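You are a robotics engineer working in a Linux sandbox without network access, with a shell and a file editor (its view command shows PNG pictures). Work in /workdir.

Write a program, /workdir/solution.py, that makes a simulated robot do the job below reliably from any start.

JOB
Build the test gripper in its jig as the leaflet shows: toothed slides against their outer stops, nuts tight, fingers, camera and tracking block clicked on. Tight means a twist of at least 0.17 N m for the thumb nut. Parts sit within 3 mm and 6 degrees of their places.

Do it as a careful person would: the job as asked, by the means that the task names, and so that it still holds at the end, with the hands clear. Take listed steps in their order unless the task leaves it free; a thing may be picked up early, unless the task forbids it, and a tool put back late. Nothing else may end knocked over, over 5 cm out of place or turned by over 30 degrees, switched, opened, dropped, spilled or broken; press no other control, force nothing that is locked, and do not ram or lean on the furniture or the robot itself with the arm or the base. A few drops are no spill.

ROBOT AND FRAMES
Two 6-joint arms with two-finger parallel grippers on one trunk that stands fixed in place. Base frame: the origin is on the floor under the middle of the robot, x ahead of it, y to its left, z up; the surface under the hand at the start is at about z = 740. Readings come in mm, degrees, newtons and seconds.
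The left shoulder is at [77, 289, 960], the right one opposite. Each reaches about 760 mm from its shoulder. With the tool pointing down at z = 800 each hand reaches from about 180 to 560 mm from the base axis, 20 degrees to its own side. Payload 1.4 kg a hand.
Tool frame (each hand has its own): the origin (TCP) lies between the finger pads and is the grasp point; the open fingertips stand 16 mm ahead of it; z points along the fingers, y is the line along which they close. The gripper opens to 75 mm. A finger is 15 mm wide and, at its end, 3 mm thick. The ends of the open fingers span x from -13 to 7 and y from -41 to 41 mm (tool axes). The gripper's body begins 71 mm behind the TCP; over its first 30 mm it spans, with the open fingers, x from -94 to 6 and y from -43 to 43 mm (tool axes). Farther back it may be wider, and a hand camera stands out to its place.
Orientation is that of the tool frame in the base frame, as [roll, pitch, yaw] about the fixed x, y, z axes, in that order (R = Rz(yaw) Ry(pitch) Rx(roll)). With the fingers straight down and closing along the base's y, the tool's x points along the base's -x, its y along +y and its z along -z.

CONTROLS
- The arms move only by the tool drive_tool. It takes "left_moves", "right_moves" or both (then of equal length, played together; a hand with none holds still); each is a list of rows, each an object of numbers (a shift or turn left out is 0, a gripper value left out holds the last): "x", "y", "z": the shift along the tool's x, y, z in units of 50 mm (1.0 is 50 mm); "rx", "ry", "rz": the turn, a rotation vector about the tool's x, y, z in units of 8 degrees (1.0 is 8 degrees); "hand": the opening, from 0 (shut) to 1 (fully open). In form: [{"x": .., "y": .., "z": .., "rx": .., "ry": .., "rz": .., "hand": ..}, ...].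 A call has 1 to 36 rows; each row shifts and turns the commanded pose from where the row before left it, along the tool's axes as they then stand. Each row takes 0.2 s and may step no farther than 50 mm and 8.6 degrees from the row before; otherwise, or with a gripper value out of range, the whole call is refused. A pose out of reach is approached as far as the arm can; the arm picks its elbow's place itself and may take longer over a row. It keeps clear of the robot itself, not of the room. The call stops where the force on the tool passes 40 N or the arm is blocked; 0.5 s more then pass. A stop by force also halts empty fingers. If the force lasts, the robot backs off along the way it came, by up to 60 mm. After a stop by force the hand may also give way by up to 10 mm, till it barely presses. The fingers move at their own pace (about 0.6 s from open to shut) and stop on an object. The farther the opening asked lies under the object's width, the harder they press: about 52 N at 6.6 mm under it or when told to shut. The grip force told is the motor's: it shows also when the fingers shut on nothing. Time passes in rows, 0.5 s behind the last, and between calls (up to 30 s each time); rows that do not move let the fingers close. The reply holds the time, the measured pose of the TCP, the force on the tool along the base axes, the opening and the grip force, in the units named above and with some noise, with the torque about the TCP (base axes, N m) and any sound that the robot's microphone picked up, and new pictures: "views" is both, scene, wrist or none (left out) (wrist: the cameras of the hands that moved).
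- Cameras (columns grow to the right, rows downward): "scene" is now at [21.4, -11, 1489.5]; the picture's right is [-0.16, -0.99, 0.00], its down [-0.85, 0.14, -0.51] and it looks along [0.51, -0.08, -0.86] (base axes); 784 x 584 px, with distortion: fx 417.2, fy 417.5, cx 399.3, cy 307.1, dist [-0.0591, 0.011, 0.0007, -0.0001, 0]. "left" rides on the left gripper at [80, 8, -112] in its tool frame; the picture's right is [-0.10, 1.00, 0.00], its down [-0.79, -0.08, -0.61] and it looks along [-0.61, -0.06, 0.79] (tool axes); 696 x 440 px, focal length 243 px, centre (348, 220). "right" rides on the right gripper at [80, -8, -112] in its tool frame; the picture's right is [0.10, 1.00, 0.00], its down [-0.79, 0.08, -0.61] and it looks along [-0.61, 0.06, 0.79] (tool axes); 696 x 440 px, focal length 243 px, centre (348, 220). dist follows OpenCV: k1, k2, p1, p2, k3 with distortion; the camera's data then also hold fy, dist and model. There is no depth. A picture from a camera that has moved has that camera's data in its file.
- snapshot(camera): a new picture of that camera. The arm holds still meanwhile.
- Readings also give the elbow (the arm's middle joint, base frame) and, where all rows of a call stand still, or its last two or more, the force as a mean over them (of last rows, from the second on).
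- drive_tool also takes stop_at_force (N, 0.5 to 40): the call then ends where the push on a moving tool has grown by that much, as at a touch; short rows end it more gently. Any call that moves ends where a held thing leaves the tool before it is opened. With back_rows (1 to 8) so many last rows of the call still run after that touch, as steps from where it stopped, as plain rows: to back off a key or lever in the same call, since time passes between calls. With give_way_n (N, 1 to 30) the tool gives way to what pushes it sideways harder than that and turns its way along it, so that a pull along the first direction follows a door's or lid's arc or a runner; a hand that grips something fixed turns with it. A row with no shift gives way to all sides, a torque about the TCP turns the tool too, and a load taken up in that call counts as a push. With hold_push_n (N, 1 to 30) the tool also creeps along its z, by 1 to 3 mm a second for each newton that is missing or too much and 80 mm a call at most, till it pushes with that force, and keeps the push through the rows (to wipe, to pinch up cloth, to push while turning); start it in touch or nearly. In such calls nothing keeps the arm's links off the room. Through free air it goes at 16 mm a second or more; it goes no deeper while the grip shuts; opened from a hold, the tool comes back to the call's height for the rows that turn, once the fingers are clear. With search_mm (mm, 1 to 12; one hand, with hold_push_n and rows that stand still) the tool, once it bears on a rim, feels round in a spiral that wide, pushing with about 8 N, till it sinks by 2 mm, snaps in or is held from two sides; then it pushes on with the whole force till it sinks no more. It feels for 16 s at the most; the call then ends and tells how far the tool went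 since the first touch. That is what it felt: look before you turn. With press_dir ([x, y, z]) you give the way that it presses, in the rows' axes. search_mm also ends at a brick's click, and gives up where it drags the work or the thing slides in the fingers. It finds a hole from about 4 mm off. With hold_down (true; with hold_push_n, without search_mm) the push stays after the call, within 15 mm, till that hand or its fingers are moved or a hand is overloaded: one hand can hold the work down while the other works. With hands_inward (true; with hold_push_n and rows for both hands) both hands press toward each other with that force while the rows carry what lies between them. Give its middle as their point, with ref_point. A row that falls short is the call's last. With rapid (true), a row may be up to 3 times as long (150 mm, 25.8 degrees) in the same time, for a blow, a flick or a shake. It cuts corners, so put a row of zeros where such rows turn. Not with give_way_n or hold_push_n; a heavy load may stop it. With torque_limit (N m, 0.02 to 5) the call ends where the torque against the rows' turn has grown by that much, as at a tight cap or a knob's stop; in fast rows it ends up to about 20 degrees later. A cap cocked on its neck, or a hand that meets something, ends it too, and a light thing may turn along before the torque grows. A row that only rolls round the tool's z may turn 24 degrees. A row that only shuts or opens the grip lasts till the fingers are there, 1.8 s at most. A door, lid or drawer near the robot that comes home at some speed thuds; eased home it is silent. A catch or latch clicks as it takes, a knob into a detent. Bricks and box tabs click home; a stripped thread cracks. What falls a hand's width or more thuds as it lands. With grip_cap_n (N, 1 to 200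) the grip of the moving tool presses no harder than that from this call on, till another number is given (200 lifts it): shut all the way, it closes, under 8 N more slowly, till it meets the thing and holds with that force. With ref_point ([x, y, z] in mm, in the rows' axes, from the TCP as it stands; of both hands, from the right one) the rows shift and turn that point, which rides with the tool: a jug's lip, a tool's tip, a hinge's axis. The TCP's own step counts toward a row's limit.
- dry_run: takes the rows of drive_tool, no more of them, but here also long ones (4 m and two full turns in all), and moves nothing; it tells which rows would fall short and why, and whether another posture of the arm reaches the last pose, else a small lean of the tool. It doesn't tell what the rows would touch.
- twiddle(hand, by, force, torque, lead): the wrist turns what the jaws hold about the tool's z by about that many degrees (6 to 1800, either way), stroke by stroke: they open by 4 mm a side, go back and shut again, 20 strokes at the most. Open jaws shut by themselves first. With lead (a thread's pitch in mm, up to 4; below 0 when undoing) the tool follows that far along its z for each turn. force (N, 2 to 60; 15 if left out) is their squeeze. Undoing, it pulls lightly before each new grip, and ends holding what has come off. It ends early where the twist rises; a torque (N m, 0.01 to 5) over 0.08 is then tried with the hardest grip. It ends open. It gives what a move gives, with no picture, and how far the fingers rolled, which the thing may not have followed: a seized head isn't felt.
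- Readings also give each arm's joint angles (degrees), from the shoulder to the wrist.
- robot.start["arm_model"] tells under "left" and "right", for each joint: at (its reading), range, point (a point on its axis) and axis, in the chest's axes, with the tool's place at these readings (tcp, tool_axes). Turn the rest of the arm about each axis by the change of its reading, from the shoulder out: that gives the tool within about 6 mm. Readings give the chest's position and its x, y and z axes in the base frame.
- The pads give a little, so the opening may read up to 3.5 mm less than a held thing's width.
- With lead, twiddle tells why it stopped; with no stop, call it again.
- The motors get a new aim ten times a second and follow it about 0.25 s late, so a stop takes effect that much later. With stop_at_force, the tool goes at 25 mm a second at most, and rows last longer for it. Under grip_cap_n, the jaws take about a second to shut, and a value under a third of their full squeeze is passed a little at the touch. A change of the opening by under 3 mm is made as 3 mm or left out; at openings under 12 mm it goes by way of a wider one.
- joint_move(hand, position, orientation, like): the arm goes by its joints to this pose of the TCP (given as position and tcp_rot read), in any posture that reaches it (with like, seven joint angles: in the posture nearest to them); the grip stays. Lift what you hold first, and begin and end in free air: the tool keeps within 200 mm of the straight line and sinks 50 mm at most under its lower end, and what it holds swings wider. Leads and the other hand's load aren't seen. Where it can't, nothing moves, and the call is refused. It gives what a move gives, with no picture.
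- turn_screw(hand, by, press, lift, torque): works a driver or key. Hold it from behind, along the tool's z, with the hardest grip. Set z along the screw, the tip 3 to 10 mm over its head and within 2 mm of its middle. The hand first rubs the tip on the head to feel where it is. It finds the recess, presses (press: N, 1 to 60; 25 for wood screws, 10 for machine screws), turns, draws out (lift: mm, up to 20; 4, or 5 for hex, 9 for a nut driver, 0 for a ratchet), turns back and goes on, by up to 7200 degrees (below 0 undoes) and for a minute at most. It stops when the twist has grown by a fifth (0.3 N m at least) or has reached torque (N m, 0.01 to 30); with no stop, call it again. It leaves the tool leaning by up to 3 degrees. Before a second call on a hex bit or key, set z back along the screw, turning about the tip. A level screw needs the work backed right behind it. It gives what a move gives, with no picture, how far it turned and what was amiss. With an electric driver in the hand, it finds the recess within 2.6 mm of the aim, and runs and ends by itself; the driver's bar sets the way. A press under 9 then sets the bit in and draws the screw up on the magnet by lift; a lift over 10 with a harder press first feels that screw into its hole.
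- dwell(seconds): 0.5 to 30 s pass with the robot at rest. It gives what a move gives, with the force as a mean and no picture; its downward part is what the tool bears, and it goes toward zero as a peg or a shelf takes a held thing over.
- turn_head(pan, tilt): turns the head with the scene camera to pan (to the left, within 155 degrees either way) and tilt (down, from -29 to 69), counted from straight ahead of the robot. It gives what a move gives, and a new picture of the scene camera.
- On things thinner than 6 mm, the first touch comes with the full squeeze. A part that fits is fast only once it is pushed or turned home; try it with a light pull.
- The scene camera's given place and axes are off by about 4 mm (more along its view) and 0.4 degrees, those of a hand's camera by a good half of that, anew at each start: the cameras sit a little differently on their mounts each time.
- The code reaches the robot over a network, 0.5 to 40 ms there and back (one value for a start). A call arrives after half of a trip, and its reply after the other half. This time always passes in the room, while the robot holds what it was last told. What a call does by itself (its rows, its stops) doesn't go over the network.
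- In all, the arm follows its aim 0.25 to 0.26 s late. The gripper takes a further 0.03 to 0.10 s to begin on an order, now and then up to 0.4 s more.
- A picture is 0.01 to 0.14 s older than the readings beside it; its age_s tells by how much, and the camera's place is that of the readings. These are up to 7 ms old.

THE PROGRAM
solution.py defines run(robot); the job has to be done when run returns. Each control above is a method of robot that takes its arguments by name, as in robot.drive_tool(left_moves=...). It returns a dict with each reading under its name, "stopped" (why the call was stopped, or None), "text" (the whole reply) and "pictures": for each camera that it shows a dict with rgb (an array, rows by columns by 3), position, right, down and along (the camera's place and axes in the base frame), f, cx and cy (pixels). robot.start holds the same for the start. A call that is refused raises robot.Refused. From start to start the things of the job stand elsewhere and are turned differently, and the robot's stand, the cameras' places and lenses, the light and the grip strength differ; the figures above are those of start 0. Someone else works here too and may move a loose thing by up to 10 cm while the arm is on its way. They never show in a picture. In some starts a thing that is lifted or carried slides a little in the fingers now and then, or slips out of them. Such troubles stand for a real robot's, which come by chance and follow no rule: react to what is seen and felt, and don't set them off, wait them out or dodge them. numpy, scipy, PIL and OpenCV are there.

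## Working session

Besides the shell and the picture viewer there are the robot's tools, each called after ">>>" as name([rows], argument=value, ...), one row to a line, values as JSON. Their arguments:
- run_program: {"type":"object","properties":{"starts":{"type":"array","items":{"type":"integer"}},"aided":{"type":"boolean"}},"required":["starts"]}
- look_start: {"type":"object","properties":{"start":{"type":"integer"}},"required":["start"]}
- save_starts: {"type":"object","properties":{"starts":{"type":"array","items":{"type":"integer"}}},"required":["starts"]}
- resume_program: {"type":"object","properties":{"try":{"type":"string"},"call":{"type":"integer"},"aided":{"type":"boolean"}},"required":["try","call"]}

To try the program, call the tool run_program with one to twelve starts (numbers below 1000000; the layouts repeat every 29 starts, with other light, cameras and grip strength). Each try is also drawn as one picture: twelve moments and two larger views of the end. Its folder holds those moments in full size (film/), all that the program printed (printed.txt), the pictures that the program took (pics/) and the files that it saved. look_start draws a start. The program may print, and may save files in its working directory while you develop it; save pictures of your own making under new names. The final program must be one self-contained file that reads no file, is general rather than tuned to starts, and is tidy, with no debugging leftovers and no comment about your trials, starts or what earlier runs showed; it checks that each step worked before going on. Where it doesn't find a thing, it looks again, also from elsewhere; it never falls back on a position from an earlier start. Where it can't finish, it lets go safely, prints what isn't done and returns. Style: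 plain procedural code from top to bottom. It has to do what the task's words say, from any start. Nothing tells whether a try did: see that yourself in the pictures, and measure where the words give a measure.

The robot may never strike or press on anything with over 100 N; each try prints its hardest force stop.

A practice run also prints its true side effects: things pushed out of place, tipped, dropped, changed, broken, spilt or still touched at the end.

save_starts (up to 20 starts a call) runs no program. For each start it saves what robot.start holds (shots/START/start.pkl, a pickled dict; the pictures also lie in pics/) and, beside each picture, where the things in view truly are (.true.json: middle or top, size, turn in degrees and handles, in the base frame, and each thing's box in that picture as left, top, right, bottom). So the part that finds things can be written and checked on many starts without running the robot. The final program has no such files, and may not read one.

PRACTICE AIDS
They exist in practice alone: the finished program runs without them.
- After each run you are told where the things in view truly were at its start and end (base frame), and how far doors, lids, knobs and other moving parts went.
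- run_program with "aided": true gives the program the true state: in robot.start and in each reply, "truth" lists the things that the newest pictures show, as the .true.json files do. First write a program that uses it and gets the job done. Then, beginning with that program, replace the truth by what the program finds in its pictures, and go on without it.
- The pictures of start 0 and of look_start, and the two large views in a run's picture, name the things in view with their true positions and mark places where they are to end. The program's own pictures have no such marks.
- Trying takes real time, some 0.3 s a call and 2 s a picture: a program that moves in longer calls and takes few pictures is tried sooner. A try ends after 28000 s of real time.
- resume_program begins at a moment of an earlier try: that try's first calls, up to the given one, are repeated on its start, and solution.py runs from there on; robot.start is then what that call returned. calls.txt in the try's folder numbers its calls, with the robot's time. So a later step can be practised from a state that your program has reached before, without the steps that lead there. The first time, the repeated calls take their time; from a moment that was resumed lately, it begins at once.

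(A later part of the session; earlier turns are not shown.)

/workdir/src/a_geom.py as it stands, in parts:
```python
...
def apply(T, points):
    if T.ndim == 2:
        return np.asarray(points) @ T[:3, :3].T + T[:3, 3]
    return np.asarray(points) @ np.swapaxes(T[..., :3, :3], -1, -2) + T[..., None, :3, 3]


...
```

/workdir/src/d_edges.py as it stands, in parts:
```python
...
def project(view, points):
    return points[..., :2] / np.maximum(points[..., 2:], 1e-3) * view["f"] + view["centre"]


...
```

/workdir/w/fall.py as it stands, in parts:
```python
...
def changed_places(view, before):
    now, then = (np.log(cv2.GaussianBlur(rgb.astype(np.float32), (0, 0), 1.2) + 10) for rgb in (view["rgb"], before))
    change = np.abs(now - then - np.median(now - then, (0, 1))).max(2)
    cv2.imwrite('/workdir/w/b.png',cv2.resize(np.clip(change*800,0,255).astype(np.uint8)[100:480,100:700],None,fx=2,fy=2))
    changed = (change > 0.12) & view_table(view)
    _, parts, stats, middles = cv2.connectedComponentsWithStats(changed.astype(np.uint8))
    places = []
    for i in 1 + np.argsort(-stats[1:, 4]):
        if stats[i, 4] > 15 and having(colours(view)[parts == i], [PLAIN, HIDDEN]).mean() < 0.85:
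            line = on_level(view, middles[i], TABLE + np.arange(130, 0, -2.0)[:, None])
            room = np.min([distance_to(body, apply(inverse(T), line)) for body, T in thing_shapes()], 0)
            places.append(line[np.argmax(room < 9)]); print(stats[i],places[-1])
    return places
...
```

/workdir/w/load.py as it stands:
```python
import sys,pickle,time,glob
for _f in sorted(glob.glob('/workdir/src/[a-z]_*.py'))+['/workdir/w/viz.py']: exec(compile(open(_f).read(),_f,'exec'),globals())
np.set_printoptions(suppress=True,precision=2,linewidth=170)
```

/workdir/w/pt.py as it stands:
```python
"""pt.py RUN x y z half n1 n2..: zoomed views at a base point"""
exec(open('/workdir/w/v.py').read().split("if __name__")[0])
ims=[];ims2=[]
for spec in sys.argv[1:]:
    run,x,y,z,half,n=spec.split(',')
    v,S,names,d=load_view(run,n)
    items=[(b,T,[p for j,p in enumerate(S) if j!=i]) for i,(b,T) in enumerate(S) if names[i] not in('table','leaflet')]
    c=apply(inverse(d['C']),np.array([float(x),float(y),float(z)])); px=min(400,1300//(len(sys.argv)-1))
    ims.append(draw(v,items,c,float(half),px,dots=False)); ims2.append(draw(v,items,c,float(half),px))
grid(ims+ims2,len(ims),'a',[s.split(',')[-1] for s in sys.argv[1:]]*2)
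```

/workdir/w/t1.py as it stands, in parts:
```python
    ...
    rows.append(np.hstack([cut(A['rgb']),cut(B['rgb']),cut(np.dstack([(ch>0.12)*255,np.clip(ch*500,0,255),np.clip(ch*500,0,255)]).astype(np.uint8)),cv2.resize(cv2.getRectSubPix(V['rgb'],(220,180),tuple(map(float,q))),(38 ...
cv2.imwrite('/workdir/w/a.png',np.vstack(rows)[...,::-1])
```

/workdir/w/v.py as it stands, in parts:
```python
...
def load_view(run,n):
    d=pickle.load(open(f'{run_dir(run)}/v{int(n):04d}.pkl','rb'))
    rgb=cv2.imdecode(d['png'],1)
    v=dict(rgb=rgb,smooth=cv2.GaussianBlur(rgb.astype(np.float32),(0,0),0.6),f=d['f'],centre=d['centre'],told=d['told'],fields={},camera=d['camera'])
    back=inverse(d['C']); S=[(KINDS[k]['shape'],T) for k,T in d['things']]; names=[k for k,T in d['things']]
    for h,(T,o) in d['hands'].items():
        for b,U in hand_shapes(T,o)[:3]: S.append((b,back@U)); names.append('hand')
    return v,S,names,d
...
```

>>> run_program(starts=[49,50,51,52,53,55,58,59,60,61,62,63])

```text
start 49: the program ran to its end; ended at 1888 s after 1025 calls; force stops 0; side effects: none; picture: runs/058_start49/film.png
truly, at the start (base frame, mm): servo motor middle [545.0, 145.0, 766.0], turned 141.0 degrees; driver card middle [565.0, -214.0, 762.0], turned -90.0 degrees; guide deck middle [441.0, 165.0, 752.0], turned -85.0 degrees; brass pinion middle [387.0, -4.0, 749.0], turned -80.0 degrees; toothed slide middle [333.0, -168.0, 753.0], turned 27.0 degrees; toothed slide middle [385.0, -322.0, 753.0], turned -71.0 degrees; slotted cover middle [536.0, 332.0, 748.0], turned 115.0 degrees; rubber fingertip middle [469.0, -333.0, 749.0], turned 5.0 degrees; rubber fingertip middle [598.0, -152.0, 749.0], turned 120.0 degrees; thumb nut middle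 [367.0, 42.0, 748.0], turned -93.0 degrees; gripper finger middle [702.0, -254.0, 748.0], turned -176.0 degrees; thumb nut middle [330.0, -49.0, 748.0], turned 128.0 degrees; gripper finger middle [662.0, -280.0, 748.0], turned 179.0 degrees; wrist camera middle [451.0, -281.0, 752.0], turned 62.0 degrees; tracking block middle [413.0, 78.0, 752.0], turned -163.0 degrees; gripper housing middle [495.0, -20.0, 779.0], turned -90.0 degrees
truly, at the end (base frame, mm): guide deck middle [495.0, -20.0, 786.0], turned -90.0 degrees; brass pinion middle [495.0, -20.0, 800.0], turned -89.0 degrees; toothed slide middle [503.0, -3.0, 804.0], turned 90.0 degrees; slotted cover middle [495.0, -21.0, 807.0], turned 90.0 degrees; rubber fingertip middle [495.0, 9.0, 853.0], turned 90.0 degrees; rubber fingertip middle [495.0, -50.0, 853.0], turned 90.0 degrees; thumb nut middle [533.0, -20.0, 812.0], turned 173.0 degrees; gripper finger middle [495.0, -57.0, 832.0], turned -90.0 degrees; thumb nut middle [457.0, -20.0, 812.0], turned -103.0 degrees; gripper finger middle [495.0, 16.0, 832.0], turned 90.0 degrees; wrist camera middle [495.0, -90.0, 789.0], turned -90.0 degrees; tracking block middle [495.0, 50.0, 786.0], turned -91.0 degrees; tennis ball middle [402.0, 413.0, 777.0], turned -98.0 degrees; small grey dish middle [402.0, 413.0, 750.0], turned -98.0 degrees

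start 50: the program ran to its end; ended at 1606 s after 887 calls; force stops 0; side effects: none; picture: runs/058_start50/film.png
truly, at the start (base frame, mm): servo motor middle [471.0, 215.0, 766.0], turned -71.0 degrees; driver card middle [565.0, -214.0, 762.0], turned -90.0 degrees; guide deck middle [371.0, 157.0, 752.0], turned -116.0 degrees; brass pinion middle [327.0, 296.0, 749.0], turned -88.0 degrees; toothed slide middle [394.0, -165.0, 753.0], turned 85.0 degrees; toothed slide middle [405.0, -403.0, 753.0], turned 3.0 degrees; slotted cover middle [650.0, 13.0, 748.0], turned -34.0 degrees; rubber fingertip middle [300.0, -33.0, 749.0], turned 20.0 degrees; rubber fingertip middle [581.0, -412.0, 749.0], turned -44.0 degrees; thumb nut middle [405.0, 62.0, 748.0], turned -86.0 degrees; gripper finger middle [520.0, -301.0, 748.0], turned -164.0 degrees; thumb nut middle [300.0, -176.0, 748.0], turned 72.0 degrees; gripper finger middle [652.0, -407.0, 748.0], turned 56.0 degrees; wrist camera middle [379.0, -293.0, 752.0], turned 3.0 degrees; tracking block middle [373.0, 266.0, 752.0], turned -80.0 degrees; tennis ball middle [384.0, 392.0, 777.0], turned -70.0 degrees
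truly, at the end (base frame, mm): guide deck middle [494.0, -21.0, 786.0], turned -90.0 degrees; brass pinion middle [495.0, -21.0, 800.0], turned 179.0 degrees; toothed slide middle [503.0, -4.0, 804.0], turned 90.0 degrees; slotted cover middle [494.0, -21.0, 807.0], turned -90.0 degrees; rubber fingertip middle [495.0, 7.0, 853.0], turned 90.0 degrees; rubber fingertip middle [494.0, -50.0, 853.0], turned -91.0 degrees; thumb nut middle [533.0, -21.0, 812.0], turned 148.0 degrees; gripper finger middle [494.0, 15.0, 832.0], turned 89.0 degrees; thumb nut middle [457.0, -21.0, 812.0], turned 135.0 degrees; gripper finger middle [494.0, -57.0, 832.0], turned -91.0 degrees; wrist camera middle [495.0, -91.0, 789.0], turned -90.0 degrees; tracking block middle [495.0, 49.0, 786.0], turned -90.0 degrees; tennis ball middle [384.0, 392.0, 777.0], turned -70.0 degrees; small grey dish middle [384.0, 392.0, 750.0], turned -70.0 degrees

start 51: the program ran to its end; ended at 1620 s after 873 calls; force stops 0; side effects: none; picture: runs/058_start51/film.png
truly, at the start (base frame, mm): servo motor middle [358.0, 255.0, 766.0], turned -113.0 degrees; driver card middle [565.0, -214.0, 762.0], turned -90.0 degrees; guide deck middle [479.0, 159.0, 752.0], turned -114.0 degrees; brass pinion middle [309.0, 147.0, 749.0], turned 60.0 degrees; toothed slide middle [345.0, -92.0, 753.0], turned 154.0 degrees; toothed slide middle [329.0, -285.0, 753.0], turned 107.0 degrees; slotted cover middle [647.0, 173.0, 748.0], turned -84.0 degrees; rubber fingertip middle [411.0, -300.0, 749.0], turned -95.0 degrees; rubber fingertip middle [376.0, -205.0, 749.0], turned -151.0 degrees; thumb nut middle [397.0, 2.0, 748.0], turned -166.0 degrees; gripper finger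 middle [543.0, -251.0, 753.0], turned 135.0 degrees; thumb nut middle [301.0, 67.0, 748.0], turned -38.0 degrees; gripper finger middle [660.0, -356.0, 748.0], turned -79.0 degrees; wrist camera middle [447.0, -353.0, 752.0], turned -64.0 degrees; tracking block middle [618.0, 263.0, 752.0], turned 154.0 degrees; gripper housing middle [495.0, -20.0, 779.0], turned -90.0 degrees
truly, at the end (base frame, mm): guide deck middle [495.0, -20.0, 786.0], turned -90.0 degrees; brass pinion middle [495.0, -20.0, 800.0], turned 0.0 degrees; toothed slide middle [503.0, -4.0, 804.0], turned 89.0 degrees; slotted cover middle [495.0, -20.0, 807.0], turned -90.0 degrees; rubber fingertip middle [494.0, -50.0, 853.0], turned -90.0 degrees; rubber fingertip middle [496.0, 9.0, 853.0], turned -91.0 degrees; thumb nut middle [457.0, -20.0, 812.0], turned -80.0 degrees; gripper finger middle [495.0, 16.0, 832.0], turned 90.0 degrees; thumb nut middle [533.0, -20.0, 812.0], turned 177.0 degrees; gripper finger middle [495.0, -57.0, 832.0], turned -90.0 degrees; wrist camera middle [494.0, -90.0, 789.0], turned -90.0 degrees; tracking block middle [495.0, 50.0, 786.0], turned -90.0 degrees; tennis ball middle [462.0, 400.0, 777.0], turned -83.0 degrees; small grey dish middle [462.0, 400.0, 750.0], turned -83.0 degrees

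start 52: the program ran to its end; ended at 1778 s after 945 calls; force stops 0; side effects: none; picture: runs/058_start52/film.png
truly, at the start (base frame, mm): servo motor middle [673.0, 206.0, 766.0], turned 153.0 degrees; driver card middle [565.0, -264.0, 762.0], turned -90.0 degrees; guide deck middle [447.0, 136.0, 752.0], turned -19.0 degrees; brass pinion middle [329.0, 74.0, 749.0], turned -110.0 degrees; toothed slide middle [332.0, -98.0, 753.0], turned -77.0 degrees; toothed slide middle [475.0, -406.0, 753.0], turned 31.0 degrees; slotted cover middle [638.0, 34.0, 748.0], turned 106.0 degrees; rubber fingertip middle [368.0, -422.0, 749.0], turned 57.0 degrees; rubber fingertip middle [596.0, -182.0, 749.0], turned 55.0 degrees; thumb nut middle [408.0, -28.0, 748.0], turned 146.0 degrees; gripper finger middle [629.0, -330.0, 748.0], turned 159.0 degrees; thumb nut middle [508.0, -207.0, 748.0], turned 127.0 degrees; gripper finger middle [509.0, -484.0, 748.0], turned -166.0 degrees; wrist camera middle [464.0, -294.0, 752.0], turned -67.0 degrees; tracking block middle [523.0, 254.0, 752.0], turned 180.0 degrees; gripper housing middle [495.0, -70.0, 779.0], turned -90.0 degrees
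truly, at the end (base frame, mm): guide deck middle [495.0, -70.0, 786.0], turned -90.0 degrees; brass pinion middle [495.0, -70.0, 800.0], turned -89.0 degrees; toothed slide middle [503.0, -53.0, 804.0], turned 90.0 degrees; slotted cover middle [495.0, -70.0, 807.0], turned 90.0 degrees; rubber fingertip middle [495.0, -41.0, 853.0], turned 89.0 degrees; rubber fingertip middle [494.0, -100.0, 853.0], turned 91.0 degrees; thumb nut middle [457.0, -70.0, 812.0], turned 102.0 degrees; gripper finger middle [494.0, -107.0, 832.0], turned -89.0 degrees; thumb nut middle [533.0, -71.0, 812.0], turned 52.0 degrees; gripper finger middle [495.0, -34.0, 832.0], turned 89.0 degrees; wrist camera middle [494.0, -140.0, 789.0], turned -91.0 degrees; tracking block middle [495.0, 0.0, 786.0], turned -91.0 degrees; tennis ball middle [372.0, 352.0, 777.0], turned -50.0 degrees; small grey dish middle [372.0, 352.0, 750.0], turned -50.0 degrees

start 53: the program ran to its end; ended at 1796 s after 999 calls; force stops 0; side effects: none; picture: runs/058_start53/film.png
truly, at the start (base frame, mm): servo motor middle [326.0, 250.0, 766.0], turned 17.0 degrees; driver card middle [565.0, -164.0, 762.0], turned -90.0 degrees; guide deck middle [655.0, -30.0, 752.0], turned 29.0 degrees; brass pinion middle [481.0, 300.0, 749.0], turned 48.0 degrees; toothed slide middle [382.0, -171.0, 753.0], turned 41.0 degrees; toothed slide middle [423.0, -257.0, 753.0], turned -115.0 degrees; slotted cover middle [649.0, 242.0, 748.0], turned 162.0 degrees; rubber fingertip middle [517.0, -98.0, 749.0], turned 119.0 degrees; rubber fingertip middle [667.0, -144.0, 749.0], turned -141.0 degrees; thumb nut middle [404.0, 72.0, 748.0], turned -32.0 degrees; gripper finger middle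 [617.0, -202.0, 749.0], turned 56.0 degrees; thumb nut middle [291.0, 30.0, 748.0], turned -24.0 degrees; gripper finger middle [600.0, -247.0, 752.0], turned -52.0 degrees; wrist camera middle [456.0, -147.0, 752.0], turned 5.0 degrees; tracking block middle [433.0, 352.0, 752.0], turned -17.0 degrees; tennis ball middle [522.0, 473.0, 777.0], turned -66.0 degrees
truly, at the end (base frame, mm): guide deck middle [495.0, 29.0, 786.0], turned 90.0 degrees; slotted cover middle [495.0, 29.0, 807.0], turned 90.0 degrees; rubber fingertip middle [495.0, 58.0, 853.0], turned -90.0 degrees; rubber fingertip middle [494.0, 0.0, 853.0], turned -89.0 degrees; thumb nut middle [533.0, 29.0, 812.0], turned -165.0 degrees; gripper finger middle [495.0, -7.0, 832.0], turned -90.0 degrees; thumb nut middle [457.0, 29.0, 812.0], turned -152.0 degrees; gripper finger middle [495.0, 65.0, 832.0], turned 90.0 degrees; wrist camera middle [495.0, -41.0, 789.0], turned -90.0 degrees; tracking block middle [495.0, 99.0, 786.0], turned -90.0 degrees; tennis ball middle [522.0, 473.0, 777.0], turned -66.0 degrees; small grey dish middle [522.0, 473.0, 750.0], turned -66.0 degrees

start 55: the program ran to its end; ended at 1569 s after 845 calls; force stops 1, the hardest at 40 N; side effects: none; picture: runs/058_start55/film.png
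truly, at the start (base frame, mm): servo motor middle [383.0, 120.0, 766.0], turned 122.0 degrees; driver card middle [565.0, -114.0, 762.0], turned -90.0 degrees; guide deck middle [323.0, 413.0, 752.0], turned -169.0 degrees; brass pinion middle [561.0, 349.0, 749.0], turned -141.0 degrees; toothed slide middle [360.0, -16.0, 753.0], turned -166.0 degrees; toothed slide middle [331.0, -236.0, 753.0], turned 99.0 degrees; slotted cover middle [514.0, 261.0, 748.0], turned 86.0 degrees; rubber fingertip middle [589.0, 139.0, 749.0], turned 96.0 degrees; rubber fingertip middle [649.0, 130.0, 749.0], turned 180.0 degrees; thumb nut middle [424.0, 266.0, 748.0], turned -148.0 degrees; gripper finger middle [584.0, -155.0, 753.0], turned -59.0 degrees; thumb nut middle [323.0, 59.0, 748.0], turned -27.0 degrees; gripper finger middle [584.0, -192.0, 753.0], turned 161.0 degrees; wrist camera middle [351.0, -142.0, 752.0], turned 55.0 degrees; tracking block middle [321.0, 310.0, 752.0], turned -29.0 degrees; tennis ball middle [457.0, 526.0, 777.0], turned -84.0 degrees
truly, at the end (base frame, mm): guide deck middle [494.0, 80.0, 786.0], turned 90.0 degrees; brass pinion middle [495.0, 81.0, 800.0], turned 180.0 degrees; toothed slide middle [502.0, 98.0, 804.0], turned 90.0 degrees; toothed slide middle [486.0, 64.0, 804.0], turned -90.0 degrees; slotted cover middle [494.0, 80.0, 807.0], turned -90.0 degrees; rubber fingertip middle [494.0, 109.0, 853.0], turned 90.0 degrees; rubber fingertip middle [494.0, 52.0, 853.0], turned -90.0 degrees; thumb nut middle [457.0, 80.0, 812.0], turned 115.0 degrees; gripper finger middle [494.0, 45.0, 832.0], turned -91.0 degrees; thumb nut middle [533.0, 80.0, 812.0], turned 179.0 degrees; gripper finger middle [494.0, 117.0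, 832.0], turned 90.0 degrees; wrist camera middle [495.0, 10.0, 789.0], turned -89.0 degrees; tracking block middle [495.0, 150.0, 786.0], turned -90.0 degrees; tennis ball middle [457.0, 526.0, 777.0], turned -84.0 degrees; small grey dish middle [457.0, 526.0, 750.0], turned -84.0 degrees

start 58: the program ran to its end; ended at 1676 s after 946 calls; force stops 0; side effects: none; picture: runs/058_start58/film.png
truly, at the start (base frame, mm): servo motor middle [341.0, -209.0, 766.0], turned 135.0 degrees; driver card middle [615.0, -264.0, 762.0], turned -90.0 degrees; guide deck middle [688.0, 214.0, 752.0], turned -138.0 degrees; brass pinion middle [502.0, 133.0, 749.0], turned -148.0 degrees; toothed slide middle [422.0, -191.0, 753.0], turned 32.0 degrees; toothed slide middle [359.0, -365.0, 753.0], turned -116.0 degrees; slotted cover middle [396.0, 163.0, 748.0], turned 18.0 degrees; rubber fingertip middle [346.0, -150.0, 749.0], turned -43.0 degrees; rubber fingertip middle [670.0, -91.0, 749.0], turned -125.0 degrees; thumb nut middle [460.0, -68.0, 748.0], turned -145.0 degrees; gripper finger middle [545.0, -303.0, 748.0], turned -102.0 degrees; thumb nut middle [387.0, -92.0, 748.0], turned 98.0 degrees; gripper finger middle [538.0, -441.0, 748.0], turned 98.0 degrees; wrist camera middle [475.0, -410.0, 752.0], turned 175.0 degrees; tracking block middle [491.0, 211.0, 752.0], turned 39.0 degrees; gripper housing middle [545.0, -70.0, 779.0], turned -90.0 degrees
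truly, at the end (base frame, mm): guide deck middle [545.0, -70.0, 786.0], turned -91.0 degrees; brass pinion middle [545.0, -70.0, 800.0], turned 179.0 degrees; toothed slide middle [553.0, -54.0, 804.0], turned 89.0 degrees; slotted cover middle [545.0, -70.0, 807.0], turned -90.0 degrees; rubber fingertip middle [546.0, -41.0, 853.0], turned 90.0 degrees; rubber fingertip middle [545.0, -98.0, 853.0], turned -91.0 degrees; thumb nut middle [583.0, -70.0, 812.0], turned 167.0 degrees; gripper finger middle [545.0, -105.0, 832.0], turned -91.0 degrees; thumb nut middle [507.0, -70.0, 812.0], turned -146.0 degrees; gripper finger middle [546.0, -34.0, 832.0], turned 90.0 degrees; wrist camera middle [545.0, -140.0, 789.0], turned -91.0 degrees; tracking block middle [545.0, 0.0, 786.0], turned -90.0 degrees; tennis ball middle [389.0, 310.0, 777.0], turned -92.0 degrees; small grey dish middle [389.0, 310.0, 750.0], turned -92.0 degrees

start 59: the program ran to its end; ended at 1634 s after 877 calls; force stops 0; side effects: none; picture: runs/058_start59/film.png
truly, at the start (base frame, mm): servo motor middle [469.0, 337.0, 766.0], turned 31.0 degrees; driver card middle [565.0, -164.0, 762.0], turned -90.0 degrees; guide deck middle [630.0, 304.0, 752.0], turned -179.0 degrees; brass pinion middle [438.0, 280.0, 749.0], turned -162.0 degrees; toothed slide middle [308.0, -115.0, 753.0], turned 87.0 degrees; toothed slide middle [389.0, -154.0, 753.0], turned -72.0 degrees; slotted cover middle [636.0, 80.0, 748.0], turned 60.0 degrees; rubber fingertip middle [327.0, -257.0, 749.0], turned 153.0 degrees; rubber fingertip middle [435.0, -248.0, 749.0], turned 61.0 degrees; thumb nut middle [325.0, 151.0, 748.0], turned 24.0 degrees; gripper finger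 middle [655.0, -189.0, 748.0], turned -105.0 degrees; thumb nut middle [297.0, -32.0, 748.0], turned 36.0 degrees; gripper finger middle [603.0, -277.0, 751.0], turned 89.0 degrees; wrist camera middle [495.0, -158.0, 752.0], turned 62.0 degrees; tracking block middle [439.0, 457.0, 752.0], turned -127.0 degrees; gripper housing middle [495.0, 30.0, 779.0], turned -90.0 degrees
truly, at the end (base frame, mm): guide deck middle [494.0, 30.0, 786.0], turned 90.0 degrees; brass pinion middle [495.0, 30.0, 800.0], turned 177.0 degrees; toothed slide middle [503.0, 46.0, 804.0], turned 90.0 degrees; toothed slide middle [487.0, 14.0, 804.0], turned -90.0 degrees; slotted cover middle [494.0, 30.0, 807.0], turned 90.0 degrees; rubber fingertip middle [495.0, 2.0, 853.0], turned -91.0 degrees; rubber fingertip middle [495.0, 58.0, 853.0], turned 89.0 degrees; thumb nut middle [533.0, 30.0, 812.0], turned 64.0 degrees; gripper finger middle [495.0, -5.0, 832.0], turned -91.0 degrees; thumb nut middle [457.0, 30.0, 812.0], turned -42.0 degrees; gripper finger middle [495.0, 65.0, 832.0], turned 88.0 degrees; wrist camera middle [495.0, -40.0, 789.0], turned -90.0 degrees; tracking block middle [495.0, 100.0, 786.0], turned -90.0 degrees; tennis ball middle [547.0, 480.0, 777.0], turned -121.0 degrees; small grey dish middle [547.0, 480.0, 750.0], turned -121.0 degrees

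start 60: the program ran to its end; ended at 2034 s after 1100 calls; force stops 0; side effects: none; picture: runs/058_start60/film.png
truly, at the start (base frame, mm): servo motor middle [365.0, 228.0, 766.0], turned 83.0 degrees; driver card middle [615.0, -264.0, 762.0], turned -90.0 degrees; guide deck middle [408.0, 48.0, 752.0], turned 68.0 degrees; brass pinion middle [417.0, 338.0, 749.0], turned 13.0 degrees; toothed slide middle [496.0, -272.0, 753.0], turned 32.0 degrees; toothed slide middle [527.0, -416.0, 753.0], turned 123.0 degrees; slotted cover middle [619.0, 89.0, 748.0], turned 177.0 degrees; rubber fingertip middle [415.0, -243.0, 749.0], turned -100.0 degrees; rubber fingertip middle [424.0, -130.0, 749.0], turned -11.0 degrees; thumb nut middle [461.0, -173.0, 748.0], turned -161.0 degrees; gripper finger middle [599.0, -358.0, 753.0], turned 131.0 degrees; thumb nut middle [344.0, -147.0, 748.0], turned 63.0 degrees; gripper finger middle [639.0, -411.0, 751.0], turned -86.0 degrees; wrist camera middle [453.0, -332.0, 752.0], turned 14.0 degrees; tracking block middle [364.0, 171.0, 752.0], turned 165.0 degrees; tennis ball middle [535.0, 351.0, 777.0], turned -71.0 degrees
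truly, at the end (base frame, mm): guide deck middle [545.0, -70.0, 786.0], turned 90.0 degrees; brass pinion middle [545.0, -70.0, 800.0], turned 90.0 degrees; toothed slide middle [552.0, -53.0, 804.0], turned 90.0 degrees; slotted cover middle [545.0, -70.0, 807.0], turned 90.0 degrees; rubber fingertip middle [545.0, -99.0, 853.0], turned -91.0 degrees; rubber fingertip middle [545.0, -41.0, 853.0], turned -89.0 degrees; thumb nut middle [507.0, -70.0, 812.0], turned 154.0 degrees; gripper finger middle [544.0, -34.0, 832.0], turned 92.0 degrees; thumb nut middle [583.0, -70.0, 812.0], turned -72.0 degrees; gripper finger middle [545.0, -106.0, 832.0], turned -90.0 degrees; wrist camera middle [545.0, -140.0, 789.0], turned -90.0 degrees; tracking block middle [545.0, 0.0, 786.0], turned -90.0 degrees; tennis ball middle [535.0, 351.0, 777.0], turned -71.0 degrees; small grey dish middle [535.0, 351.0, 750.0], turned -71.0 degrees

start 61: the program ran to its end; ended at 1623 s after 878 calls; force stops 0; side effects: none; picture: runs/058_start61/film.png
truly, at the start (base frame, mm): servo motor middle [418.0, 111.0, 766.0], turned -140.0 degrees; driver card middle [565.0, -214.0, 762.0], turned -90.0 degrees; guide deck middle [627.0, 260.0, 752.0], turned -88.0 degrees; brass pinion middle [381.0, 397.0, 749.0], turned 154.0 degrees; toothed slide middle [344.0, -213.0, 753.0], turned -127.0 degrees; toothed slide middle [475.0, -385.0, 753.0], turned 127.0 degrees; slotted cover middle [657.0, 12.0, 748.0], turned -166.0 degrees; rubber fingertip middle [303.0, -356.0, 749.0], turned 104.0 degrees; rubber fingertip middle [504.0, -180.0, 749.0], turned 42.0 degrees; thumb nut middle [357.0, -26.0, 748.0], turned 100.0 degrees; gripper finger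 middle [630.0, -277.0, 748.0], turned -140.0 degrees; thumb nut middle [404.0, -127.0, 748.0], turned 81.0 degrees; gripper finger middle [631.0, -385.0, 748.0], turned -155.0 degrees; wrist camera middle [412.0, -317.0, 752.0], turned -179.0 degrees; tracking block middle [396.0, 51.0, 752.0], turned -112.0 degrees; gripper housing middle [495.0, -20.0, 779.0], turned -90.0 degrees
truly, at the end (base frame, mm): guide deck middle [495.0, -21.0, 786.0], turned -90.0 degrees; brass pinion middle [495.0, -21.0, 800.0], turned 90.0 degrees; toothed slide middle [503.0, -3.0, 804.0], turned 90.0 degrees; slotted cover middle [495.0, -21.0, 807.0], turned -90.0 degrees; rubber fingertip middle [494.0, -49.0, 853.0], turned 89.0 degrees; rubber fingertip middle [495.0, 9.0, 853.0], turned 90.0 degrees; thumb nut middle [457.0, -20.0, 812.0], turned 88.0 degrees; gripper finger middle [494.0, -56.0, 832.0], turned -91.0 degrees; thumb nut middle [533.0, -21.0, 812.0], turned 26.0 degrees; gripper finger middle [495.0, 16.0, 832.0], turned 89.0 degrees; wrist camera middle [495.0, -91.0, 789.0], turned -90.0 degrees; tracking block middle [495.0, 49.0, 786.0], turned -89.0 degrees; tennis ball middle [491.0, 393.0, 777.0], turned -86.0 degrees; small grey dish middle [491.0, 393.0, 750.0], turned -86.0 degrees

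start 62: the program ran to its end; ended at 1540 s after 828 calls; force stops 0; side effects: none; picture: runs/058_start62/film.png
truly, at the start (base frame, mm): servo motor middle [398.0, 325.0, 766.0], turned 130.0 degrees; driver card middle [565.0, -214.0, 762.0], turned -90.0 degrees; guide deck middle [390.0, 194.0, 752.0], turned 175.0 degrees; brass pinion middle [398.0, 17.0, 749.0], turned -144.0 degrees; toothed slide middle [317.0, -224.0, 753.0], turned -52.0 degrees; toothed slide middle [363.0, -319.0, 753.0], turned -130.0 degrees; slotted cover middle [585.0, 319.0, 748.0], turned -101.0 degrees; rubber fingertip middle [356.0, -60.0, 749.0], turned -71.0 degrees; rubber fingertip middle [487.0, -145.0, 749.0], turned 166.0 degrees; thumb nut middle [402.0, 84.0, 748.0], turned -171.0 degrees; gripper finger middle [650.0, -240.0, 748.0], turned -37.0 degrees; thumb nut middle [386.0, -109.0, 748.0], turned 133.0 degrees; gripper finger middle [645.0, -349.0, 748.0], turned -144.0 degrees; wrist camera middle [457.0, -285.0, 752.0], turned 100.0 degrees; tracking block middle [490.0, 186.0, 752.0], turned -5.0 degrees; tennis ball middle [441.0, 434.0, 777.0], turned -67.0 degrees
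truly, at the end (base frame, mm): guide deck middle [494.0, -20.0, 786.0], turned 90.0 degrees; brass pinion middle [495.0, -20.0, 800.0], turned 179.0 degrees; toothed slide middle [503.0, -4.0, 804.0], turned 90.0 degrees; slotted cover middle [494.0, -20.0, 807.0], turned -90.0 degrees; rubber fingertip middle [495.0, 8.0, 853.0], turned -90.0 degrees; rubber fingertip middle [494.0, -49.0, 853.0], turned 90.0 degrees; thumb nut middle [457.0, -20.0, 812.0], turned 126.0 degrees; gripper finger middle [495.0, 15.0, 832.0], turned 90.0 degrees; thumb nut middle [533.0, -20.0, 812.0], turned 55.0 degrees; gripper finger middle [494.0, -56.0, 832.0], turned -90.0 degrees; wrist camera middle [494.0, -90.0, 789.0], turned -90.0 degrees; tracking block middle [495.0, 50.0, 786.0], turned -92.0 degrees; tennis ball middle [441.0, 434.0, 777.0], turned -67.0 degrees; small grey dish middle [441.0, 434.0, 750.0], turned -67.0 degrees

start 63: the program ran to its end; ended at 1838 s after 1014 calls; force stops 0; side effects: none; picture: runs/058_start63/film.png
truly, at the start (base frame, mm): servo motor middle [357.0, 282.0, 766.0], turned 46.0 degrees; driver card middle [615.0, -164.0, 762.0], turned -90.0 degrees; guide deck middle [397.0, 137.0, 752.0], turned -97.0 degrees; brass pinion middle [529.0, 306.0, 749.0], turned 125.0 degrees; toothed slide middle [465.0, -190.0, 753.0], turned -30.0 degrees; toothed slide middle [458.0, -352.0, 753.0], turned -41.0 degrees; slotted cover middle [698.0, 6.0, 748.0], turned 87.0 degrees; rubber fingertip middle [681.0, -160.0, 749.0], turned 62.0 degrees; rubber fingertip middle [441.0, -127.0, 749.0], turned 42.0 degrees; thumb nut middle [327.0, 43.0, 748.0], turned 162.0 degrees; gripper finger middle [600.0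, -241.0, 753.0], turned 3.0 degrees; thumb nut middle [434.0, -5.0, 748.0], turned -15.0 degrees; gripper finger middle [660.0, -387.0, 748.0], turned 82.0 degrees; wrist camera middle [397.0, -272.0, 752.0], turned -157.0 degrees; tracking block middle [484.0, 163.0, 752.0], turned -60.0 degrees; tennis ball middle [484.0, 417.0, 777.0], turned -83.0 degrees
truly, at the end (base frame, mm): guide deck middle [544.0, 30.0, 786.0], turned -90.0 degrees; brass pinion middle [545.0, 29.0, 800.0], turned 89.0 degrees; toothed slide middle [553.0, 46.0, 804.0], turned 90.0 degrees; slotted cover middle [544.0, 30.0, 807.0], turned 90.0 degrees; rubber fingertip middle [545.0, 1.0, 853.0], turned 89.0 degrees; rubber fingertip middle [545.0, 58.0, 853.0], turned 91.0 degrees; thumb nut middle [507.0, 30.0, 812.0], turned 121.0 degrees; gripper finger middle [545.0, -6.0, 832.0], turned -91.0 degrees; thumb nut middle [583.0, 30.0, 812.0], turned -91.0 degrees; gripper finger middle [545.0, 65.0, 832.0], turned 90.0 degrees; wrist camera middle [545.0, -40.0, 789.0], turned -90.0 degrees; tracking block middle [545.0, 100.0, 786.0], turned -91.0 degrees; tennis ball middle [484.0, 417.0, 777.0], turned -83.0 degrees; small grey dish middle [484.0, 417.0, 750.0], turned -83.0 degrees
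```

```bash
cd /workdir; ./tr 058 170 | grep -v "is built"; ls runs/058_start55 | grep -v "^v0\|^v1\|^ck_"
```

```text
== 058_start49
s0 [88 t200] the right arm was stopped: stopped in row 5 (right hand): the held thing left the tool
s5 [262 t468] the right slide does not sit right.
s8 [571 t1042] the right arm was stopped: stopped in row 6 (right hand): the held thing left the tool
s15 [1006 t1845]   slide True [ 0.1   0.03  0.6  -0.41 -0.07  0.23]
s15 [1009 t1854]   slide True [-1.1  -0.12  0.75  1.24 -0.28 -0.39]
s15 [1024 t1883]   slide True [ 0.45 -0.13  0.76  1.22 -0.27 -0.38]
== 058_start50
s3 [153 t294] the pinion is not where it was.
s15 [867 t1560]   slide True [-0.93  0.31  0.47 -0.6  -0.1   0.33]
s15 [870 t1569]   slide True [-1.47 -0.17  0.59  0.56 -0.05 -0.06]
s15 [886 t1601]   slide True [ 0.41 -0.18  0.59  0.54 -0.06 -0.06]
== 058_start51
s15 [855 t1577]   slide True [-0.19  0.09  0.34 -0.17  0.14 -0.29]
s15 [858 t1586]   slide True [-1.62 -0.33  0.75  0.38 -0.07  0.24]
s15 [872 t1615]   slide True [ 0.4  -0.32  0.75  0.36 -0.07  0.24]
== 058_start52
s2 [143 t284] the deck is not where it was.
s15 [929 t1741]   slide True [ 0.04  0.13  0.44 -0.85 -0.05  0.25]
s15 [932 t1750]   slide True [-1.22 -0.42  0.67  0.71 -0.18 -0.1 ]
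s15 [944 t1773]   slide True [ 0.48 -0.43  0.68  0.71 -0.18 -0.1 ]
== 058_start53
s13 [847 t1538] the left fingertip does not go in.
s15 [973 t1728]   slide True [-0.61  0.    0.31 -0.33 -0.02 -0.13]
s15 [976 t1736]   slide True [-2.16 -0.22  0.5   0.36 -0.05 -0.19]
s15 [980 t1748] the finger is not where it was.
s15 [984 t1759]   slide True [-2.39 -0.21  0.5   0.36 -0.05 -0.19]
s15 [998 t1791]   slide True [ 0.33 -0.22  0.5   0.36 -0.05 -0.19]
== 058_start55
s3 [140 t271] the pinion is not where it was.
s15 [827 t1527]   slide True [-1.34  0.03  0.22 -0.88 -0.04  0.47]
s15 [841 t1554]   slide True [ 0.17  0.04  0.23 -0.88 -0.04  0.47]
s15 [844 t1564]   slide True [-0.89 -0.6   0.68  0.59  0.21 -0.37]
== 058_start58
s13 [854 t1518] the left fingertip does not go in.
s15 [942 t1661]   slide True [-0.36 -0.35  0.35 -0.16 -0.01 -0.07]
s15 [945 t1671]   slide True [-0.8  -0.02  0.5  -0.1  -0.32 -0.5 ]
== 058_start59
s7 [245 t420] the nut is not where it was.
s15 [873 t1619]   slide True [-0.77 -0.46  0.33 -0.24  0.08  0.23]
s15 [876 t1629]   slide True [-0.63 -0.03  0.66 -0.02 -0.18 -0.39]
== 058_start60
s3 [260 t480] the pinion was not found.
s3 [311 t565] the pinion is not where it was.
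s15 [1084 t1998]   slide True [-0.28 -0.67  0.28  0.33  0.17  0.02]
s15 [1087 t2007]   slide True [-1.63 -0.    0.61  0.27 -0.1  -0.27]
s15 [1099 t2029]   slide True [-0.42 -0.    0.61  0.28 -0.1  -0.27]
== 058_start61
s12 [763 t1422] the right arm was stopped: stopped in row 19 (right hand): the held thing left the tool
s15 [874 t1609]   slide True [ 0.24  0.17  0.49 -0.48 -0.03  0.34]
s15 [877 t1618]   slide True [-0.6  -0.07  0.51 -0.08 -0.05  0.04]
== 058_start62
s15 [824 t1527]   slide True [-0.57  0.16  0.48 -0.87 -0.12  0.25]
s15 [827 t1536]   slide True [-0.52 -0.29  0.66  0.2  -0.15 -0.27]
== 058_start63
s15 [1010 t1823]   slide True [-0.7   0.22  0.43  0.07 -0.08  0.09]
s15 [1013 t1832]   slide True [-0.27 -0.29  0.54 -0.08 -0.18 -0.38]
calls.txt
film
film.png
out.txt
pics
printed.txt
solution.py
```

```bash
cd /workdir; grep -a -B3 -A3 "passed its limit" runs/058_start55/out.txt | cut -c1-200; echo ---; awk '/CHECKPOINT s0/{f=1} /CHECKPOINT s4/{f=0} f' runs/058_start60/out.txt | grep -av "look \|at grasp\|hover\|width\|in hand" | cut -c1-170 | head -70
```

```text
[753 t1418 r1531]   look left tip70 tip81 fing63 nut77 cove62 bloc71 deck62 nut68 hous50 jig56 [6.59, 6.61] 
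[755 t1422 r1534]   look left tip75 tip81 nut81 fing53 cove55 bloc64 deck71 hous46 jig66 [5.8, 5.93] 
[755 t1422 r1534]   at grasp: miss [-0.45  1.36  0.34 -0.11  0.04 -0.18] lag [-0.1  -0.63  0.24 -0.12 -0.25 -0.18]
[756 t1423 r1535]   TEXT stopped in row 2 (left hand): the force on the tool passed its limit at 40 N (the readings are from after the stop); the commanded pose is now the measured one ['stopped in ro
[758 t1425 r1536]   width 20.4 22 55.6
[760 t1426 r1538]   look left hous45 jig60 deck56 cove56 fing57 bloc63 tip83 tip80 nut79 nut67 
[760 t1426 r1538]   in hand True [-0.74  0.02 -7.77  0.05 -1.07  0.21] [0.3  0.34 0.67 1.05 0.86 0.9 ]
---
[72 t174 r258] CHECKPOINT s0 call 72
[78 t184 r272]   recognise [290. 364. 750.] 384 [1] -> None 4.7
[82 t190 r280]   recognise [298. 420. 750.] 846 [1] -> None 3.1
[87 t199 r287]   recognise [ 289. -356.  750.] 580 [1] -> None 3.1
[89 t203 r293]   recognise [ 290. -366.  750.] 1587 [1] -> None 3.5
[93 t210 r301]   recognise [ 292. -205.  750.] 811 [1] -> None 4.2
[95 t214 r304]   seated? None [-289.24 -180.94  -10.65    0.02    0.12  172.73]
[95 t214 r309] servo plan left regrasp cost 50.1 w 40 58 58 grip [10.  0. 26.] tcp [10.   1.5 30. ] lean 0 q [ 54.  54.  74.  55.  87. -96.]
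[109 t242 r325]    SLID servo [-0.06 -1.52 -4.24 -4.55 -0.27 -0.  ] 0.23 0.58
[116 t252 r331]   set down True [ 0.78 -0.56 -0.02 -0.17 -0.55  0.24]
[116 t252 r331] servo plan right seat cost 29.7 w 40 58 58 grip [10.  0. 26.] tcp [10.   -4.15 33.  ] lean 20 q [26. 53. 69. 34. 97. 25.]
[136 t288 r355]   dip [ 0.38  0.1  17.08  0.3   0.08 -0.04]
[138 t289 r357]   pushed 0 [ 0.28  0.2  10.49  0.39  0.2   0.03] [ 0.8 -0.5  1.2]
[141 t292 r361]   seated? True [0.27 0.67 1.79 1.79 0.08 0.01]
[141 t292 r361] PRINT The servo is in place.
[141 t292 r361] CHECKPOINT s1 call 141
[147 t302 r373]   recognise [291. 451. 750.] 702 [1] -> None 3.5
[156 t316 r383]   seated? None [221.13  69.73  -5.46  -0.92  -2.49  -0.85]
[156 t316 r384] driver card plan right seat cost 33.8 w 8 26 20 grip [ 0.  0. 31.] tcp [ 0.   -6.8  39.78] lean 30 q [ 32.  49.  78.  20. 104.  29.]
[177 t347 r404]   dip [-0.22 -0.33 19.64 -0.02  0.11 -0.24]
[179 t348 r408]   pushed 0 [-0.08 -0.47  3.39 -0.03  0.07 -0.2 ] [-0.3 -0.6  0. ]
[182 t352 r411]   seated? True [ 0.57 -0.45  0.49  0.06  0.21 -0.14]
[182 t352 r411] PRINT The driver card is in place.
[182 t352 r411] CHECKPOINT s2 call 182
[186 t360 r418]   recognise [288. 341. 750.] 351 [1] -> None 1.9
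[190 t365 r426]   recognise [294. 366. 750.] 1053 [1] -> None 2.9
[192 t368 r431]   seated? True [118.78 136.99 -33.64  -0.     0.08 -21.61]
[192 t368 r431] guide deck plan right seat cost 33.8 w 54 72 72 grip [-28.   0.  15.] tcp [-33.3    0.    21.18] lean 30 q [ 18.  54.  68.  42.  60. -69.]
[216 t404 r493]   dip [ 0.27 -0.4  34.36 -0.27 -0.04 -0.01]
[218 t408 r503]   nudged [-0.01 -0.14 24.05  0.16  0.74 -0.02]
[220 t409 r509]   pushed 0 [-0.14 -0.04  0.67  0.2   0.64 -0.14] [-0.5  0.5  0.8]
[223 t413 r514]   seated? True [-0.21 -0.01  0.31  0.64  0.76  0.13]
[223 t413 r514] PRINT The guide deck is in place.
[223 t413 r514] CHECKPOINT s3 call 223
[229 t424 r529]   recognise [ 290. -352.  750.] 1379 [1] -> None 1.4
[237 t438 r552]   recognise [412. 337. 750.] 426 [3] -> ('nut', array([ 0.,  0., -1.])) 1.9
[237 t438 r553]   recognise [288. 339. 750.] 360 [1] -> None 1.3
[243 t451 r566]   recognise [536. 355. 750.] 8013 [1 3] -> None 2.7
[246 t460 r576]   recognise [ 345. -148.  750.] 480 [3] -> ('nut', array([-0.,  0.,  1.])) 2.9
[248 t464 r584]   recognise [ 462. -175.  750.] 520 [3] -> ('nut', array([-0.,  0.,  1.])) 2.5
[260 t480 r604]   recognise [ 289. -178.  750.] 294 [1] -> None 1.3
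[260 t480 r604] PRINT Trouble: the pinion was not found.
[264 t487 r614]   recognise [288. 331. 750.] 329 [1] -> None 1.4
[266 t490 r618]   recognise [289. 358. 750.] 275 [1] -> None 1.4
[268 t493 r624]   recognise [290. 439. 750.] 876 [1] -> None 1.5
[270 t496 r629]   recognise [294. 370. 750.] 985 [1] -> None 1.5
[272 t499 r636]   recognise [297. 418. 750.] 794 [1] -> None 2.4
[278 t508 r649]   recognise [538. 352. 750.] 7851 [1 3] -> None 2.2
[278 t508 r651]   recognise [415. 337. 750.] 427 [3] -> ('pinion', array([-0.,  0.,  1.])) 1.8
[288 t522 r668]   recognise [534. 353. 750.] 7361 [1 3] -> None 2.6
[295 t535 r683]   recognise [ 462. -175.  750.] 518 [3] -> ('nut', array([ 0., -0.,  1.])) 1.8
[297 t539 r688]   recognise [ 345. -148.  750.] 538 [3] -> ('nut', array([-0., -0.,  1.])) 1.9
[299 t544 r692]   recognise [ 292. -475.  750.] 1389 [1] -> None 1.5
[301 t547 r696]   recognise [ 289. -490.  750.] 1143 [1] -> None 1.5
[301 t547 r696]   seated? None [409.07 128.35 -50.99   0.05   0.05 -16.97]
[304 t556 r702]   bore None 0.7093833 30.480413
[306 t557 r703]   bore None 0.7036239 30.69618
[308 t558 r705]   bore None 0.7067721 30.18815
[308 t558 r708] pinion plan left regrasp cost 54.2 w 14 32 32 grip [ 0.   0.  18.5] tcp [ 0.09 -0.   26.64] lean 10 q [ 51.  47.  92.  43.  97. -99.]
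[311 t565 r713] PRINT Trouble: the pinion is not where it was.
[315 t573 r722]   recognise [414. 337. 750.] 426 [3] -> ('pinion', array([-0.,  0.,  1.])) 1.8
[317 t577 r727]   recognise [290. 435. 750.] 707 [1] -> None 2.0
[328 t592 r742]   seated? None [-128.32  408.82  -51.01   -0.1     0.07   12.74]
[331 t599 r746]   bore True 0.758094 0.6849846
[331 t599 r746] pinion plan left seat cost 58.1 w 14 32 32 grip [ 0.   0.  18.5] tcp [-0.   11.69 26.35] lean 50 q [ 43.  59.  64.  19. 119.  32.]
[354 t634 r781]   dip [-0.18  0.83  7.4   0.02 -0.13 -0.  ]
[356 t636 r785]    SLID pinion [ 0.03  0.04 -1.35 -0.01  0.02  0.03] 0.38 0.48
[356 t636 r785]   pushed 0 [-0.74 -0.14 -0.49 -0.05 -0.24  0.25] [-1.8  2.3  0.8]
[359 t640 r788]   seated? True [-0.46 -0.11 -0.67  0.38 -0.17 -0.02]
[359 t640 r788] PRINT The pinion is in place.
```

```bash
cd /workdir/w; grep -a "table \[" ../runs/058_start*/out.txt | cut -c1-100 | sed 's|.*start||'; python3 pt.py 58_60,417,338,749,30,237 58_60,417,338,749,30,304 58_60,417,338,749,30,311 58_60,290,364,745,120,78; cp a.png b.png; python3 - <<'EOF'
exec(open('/workdir/w/v.py').read().split("if __name__")[0])
from PIL import Image
v,S,names,d=load_view('58_60',[int(f[-8:-4]) for f in sorted(glob.glob('/workdir/runs/058_start60/v*.pkl')) if pickle.load(open(f,'rb'))['camera']=='scene'][1])
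im=v['rgb'].copy(); b,T=S[names.index('table')]
P=project(v,apply(T,np.array([[-360,y,0] for y in range(-650,651,20)],float)))
for p in P.round().astype(int): cv2.circle(im,tuple(p),1,(255,0,0),-1)
a=Image.open('/workdir/w/b.png'); c=Image.new('RGB',(1300,650+300)); c.paste(a,(0,0)); c.paste(Image.fromarray(im[284:584]),(0,650)); c.save('/workdir/w/a.png')
EOF
```

```text
49/out.txt:[56 t135 r207] table [615.2 -19.8 727.5] -0.0 [0. 0. 1.]
50/out.txt:[57 t143 r228] table [618.4 -19.3 727.5] -0.0 [0. 0. 1.]
51/out.txt:[61 t142 r231] table [625.6 -14.9 727.5] 0.1 [0. 0. 1.]
52/out.txt:[62 t150 r224] table [612.1 -74.4 727.5] -0.4 [0. 0. 1.]
53/out.txt:[57 t144 r226] table [610.4  22.1 727.5] -0.2 [0. 0. 1.]
55/out.txt:[57 t147 r245] table [615.3  74.7 727.5] 0.3 [0. 0. 1.]
58/out.txt:[58 t148 r218] table [668.7 -70.6 727.5] -0.2 [0. 0. 1.]
59/out.txt:[58 t150 r211] table [619.   32.5 727.5] 0.0 [0. 0. 1.]
60/out.txt:[72 t174 r258] table [657.6 -77.4 727.5] -0.0 [0. 0. 1.]
61/out.txt:[61 t152 r232] table [609.8 -11.8 727.5] -0.1 [0. 0. 1.]
62/out.txt:[60 t152 r219] table [614.7 -18.5 727.5] -0.2 [0. 0. 1.]
63/out.txt:[69 t164 r232] table [656.9  33.9 727.5] 0.2 [0. 0. 1.]
```

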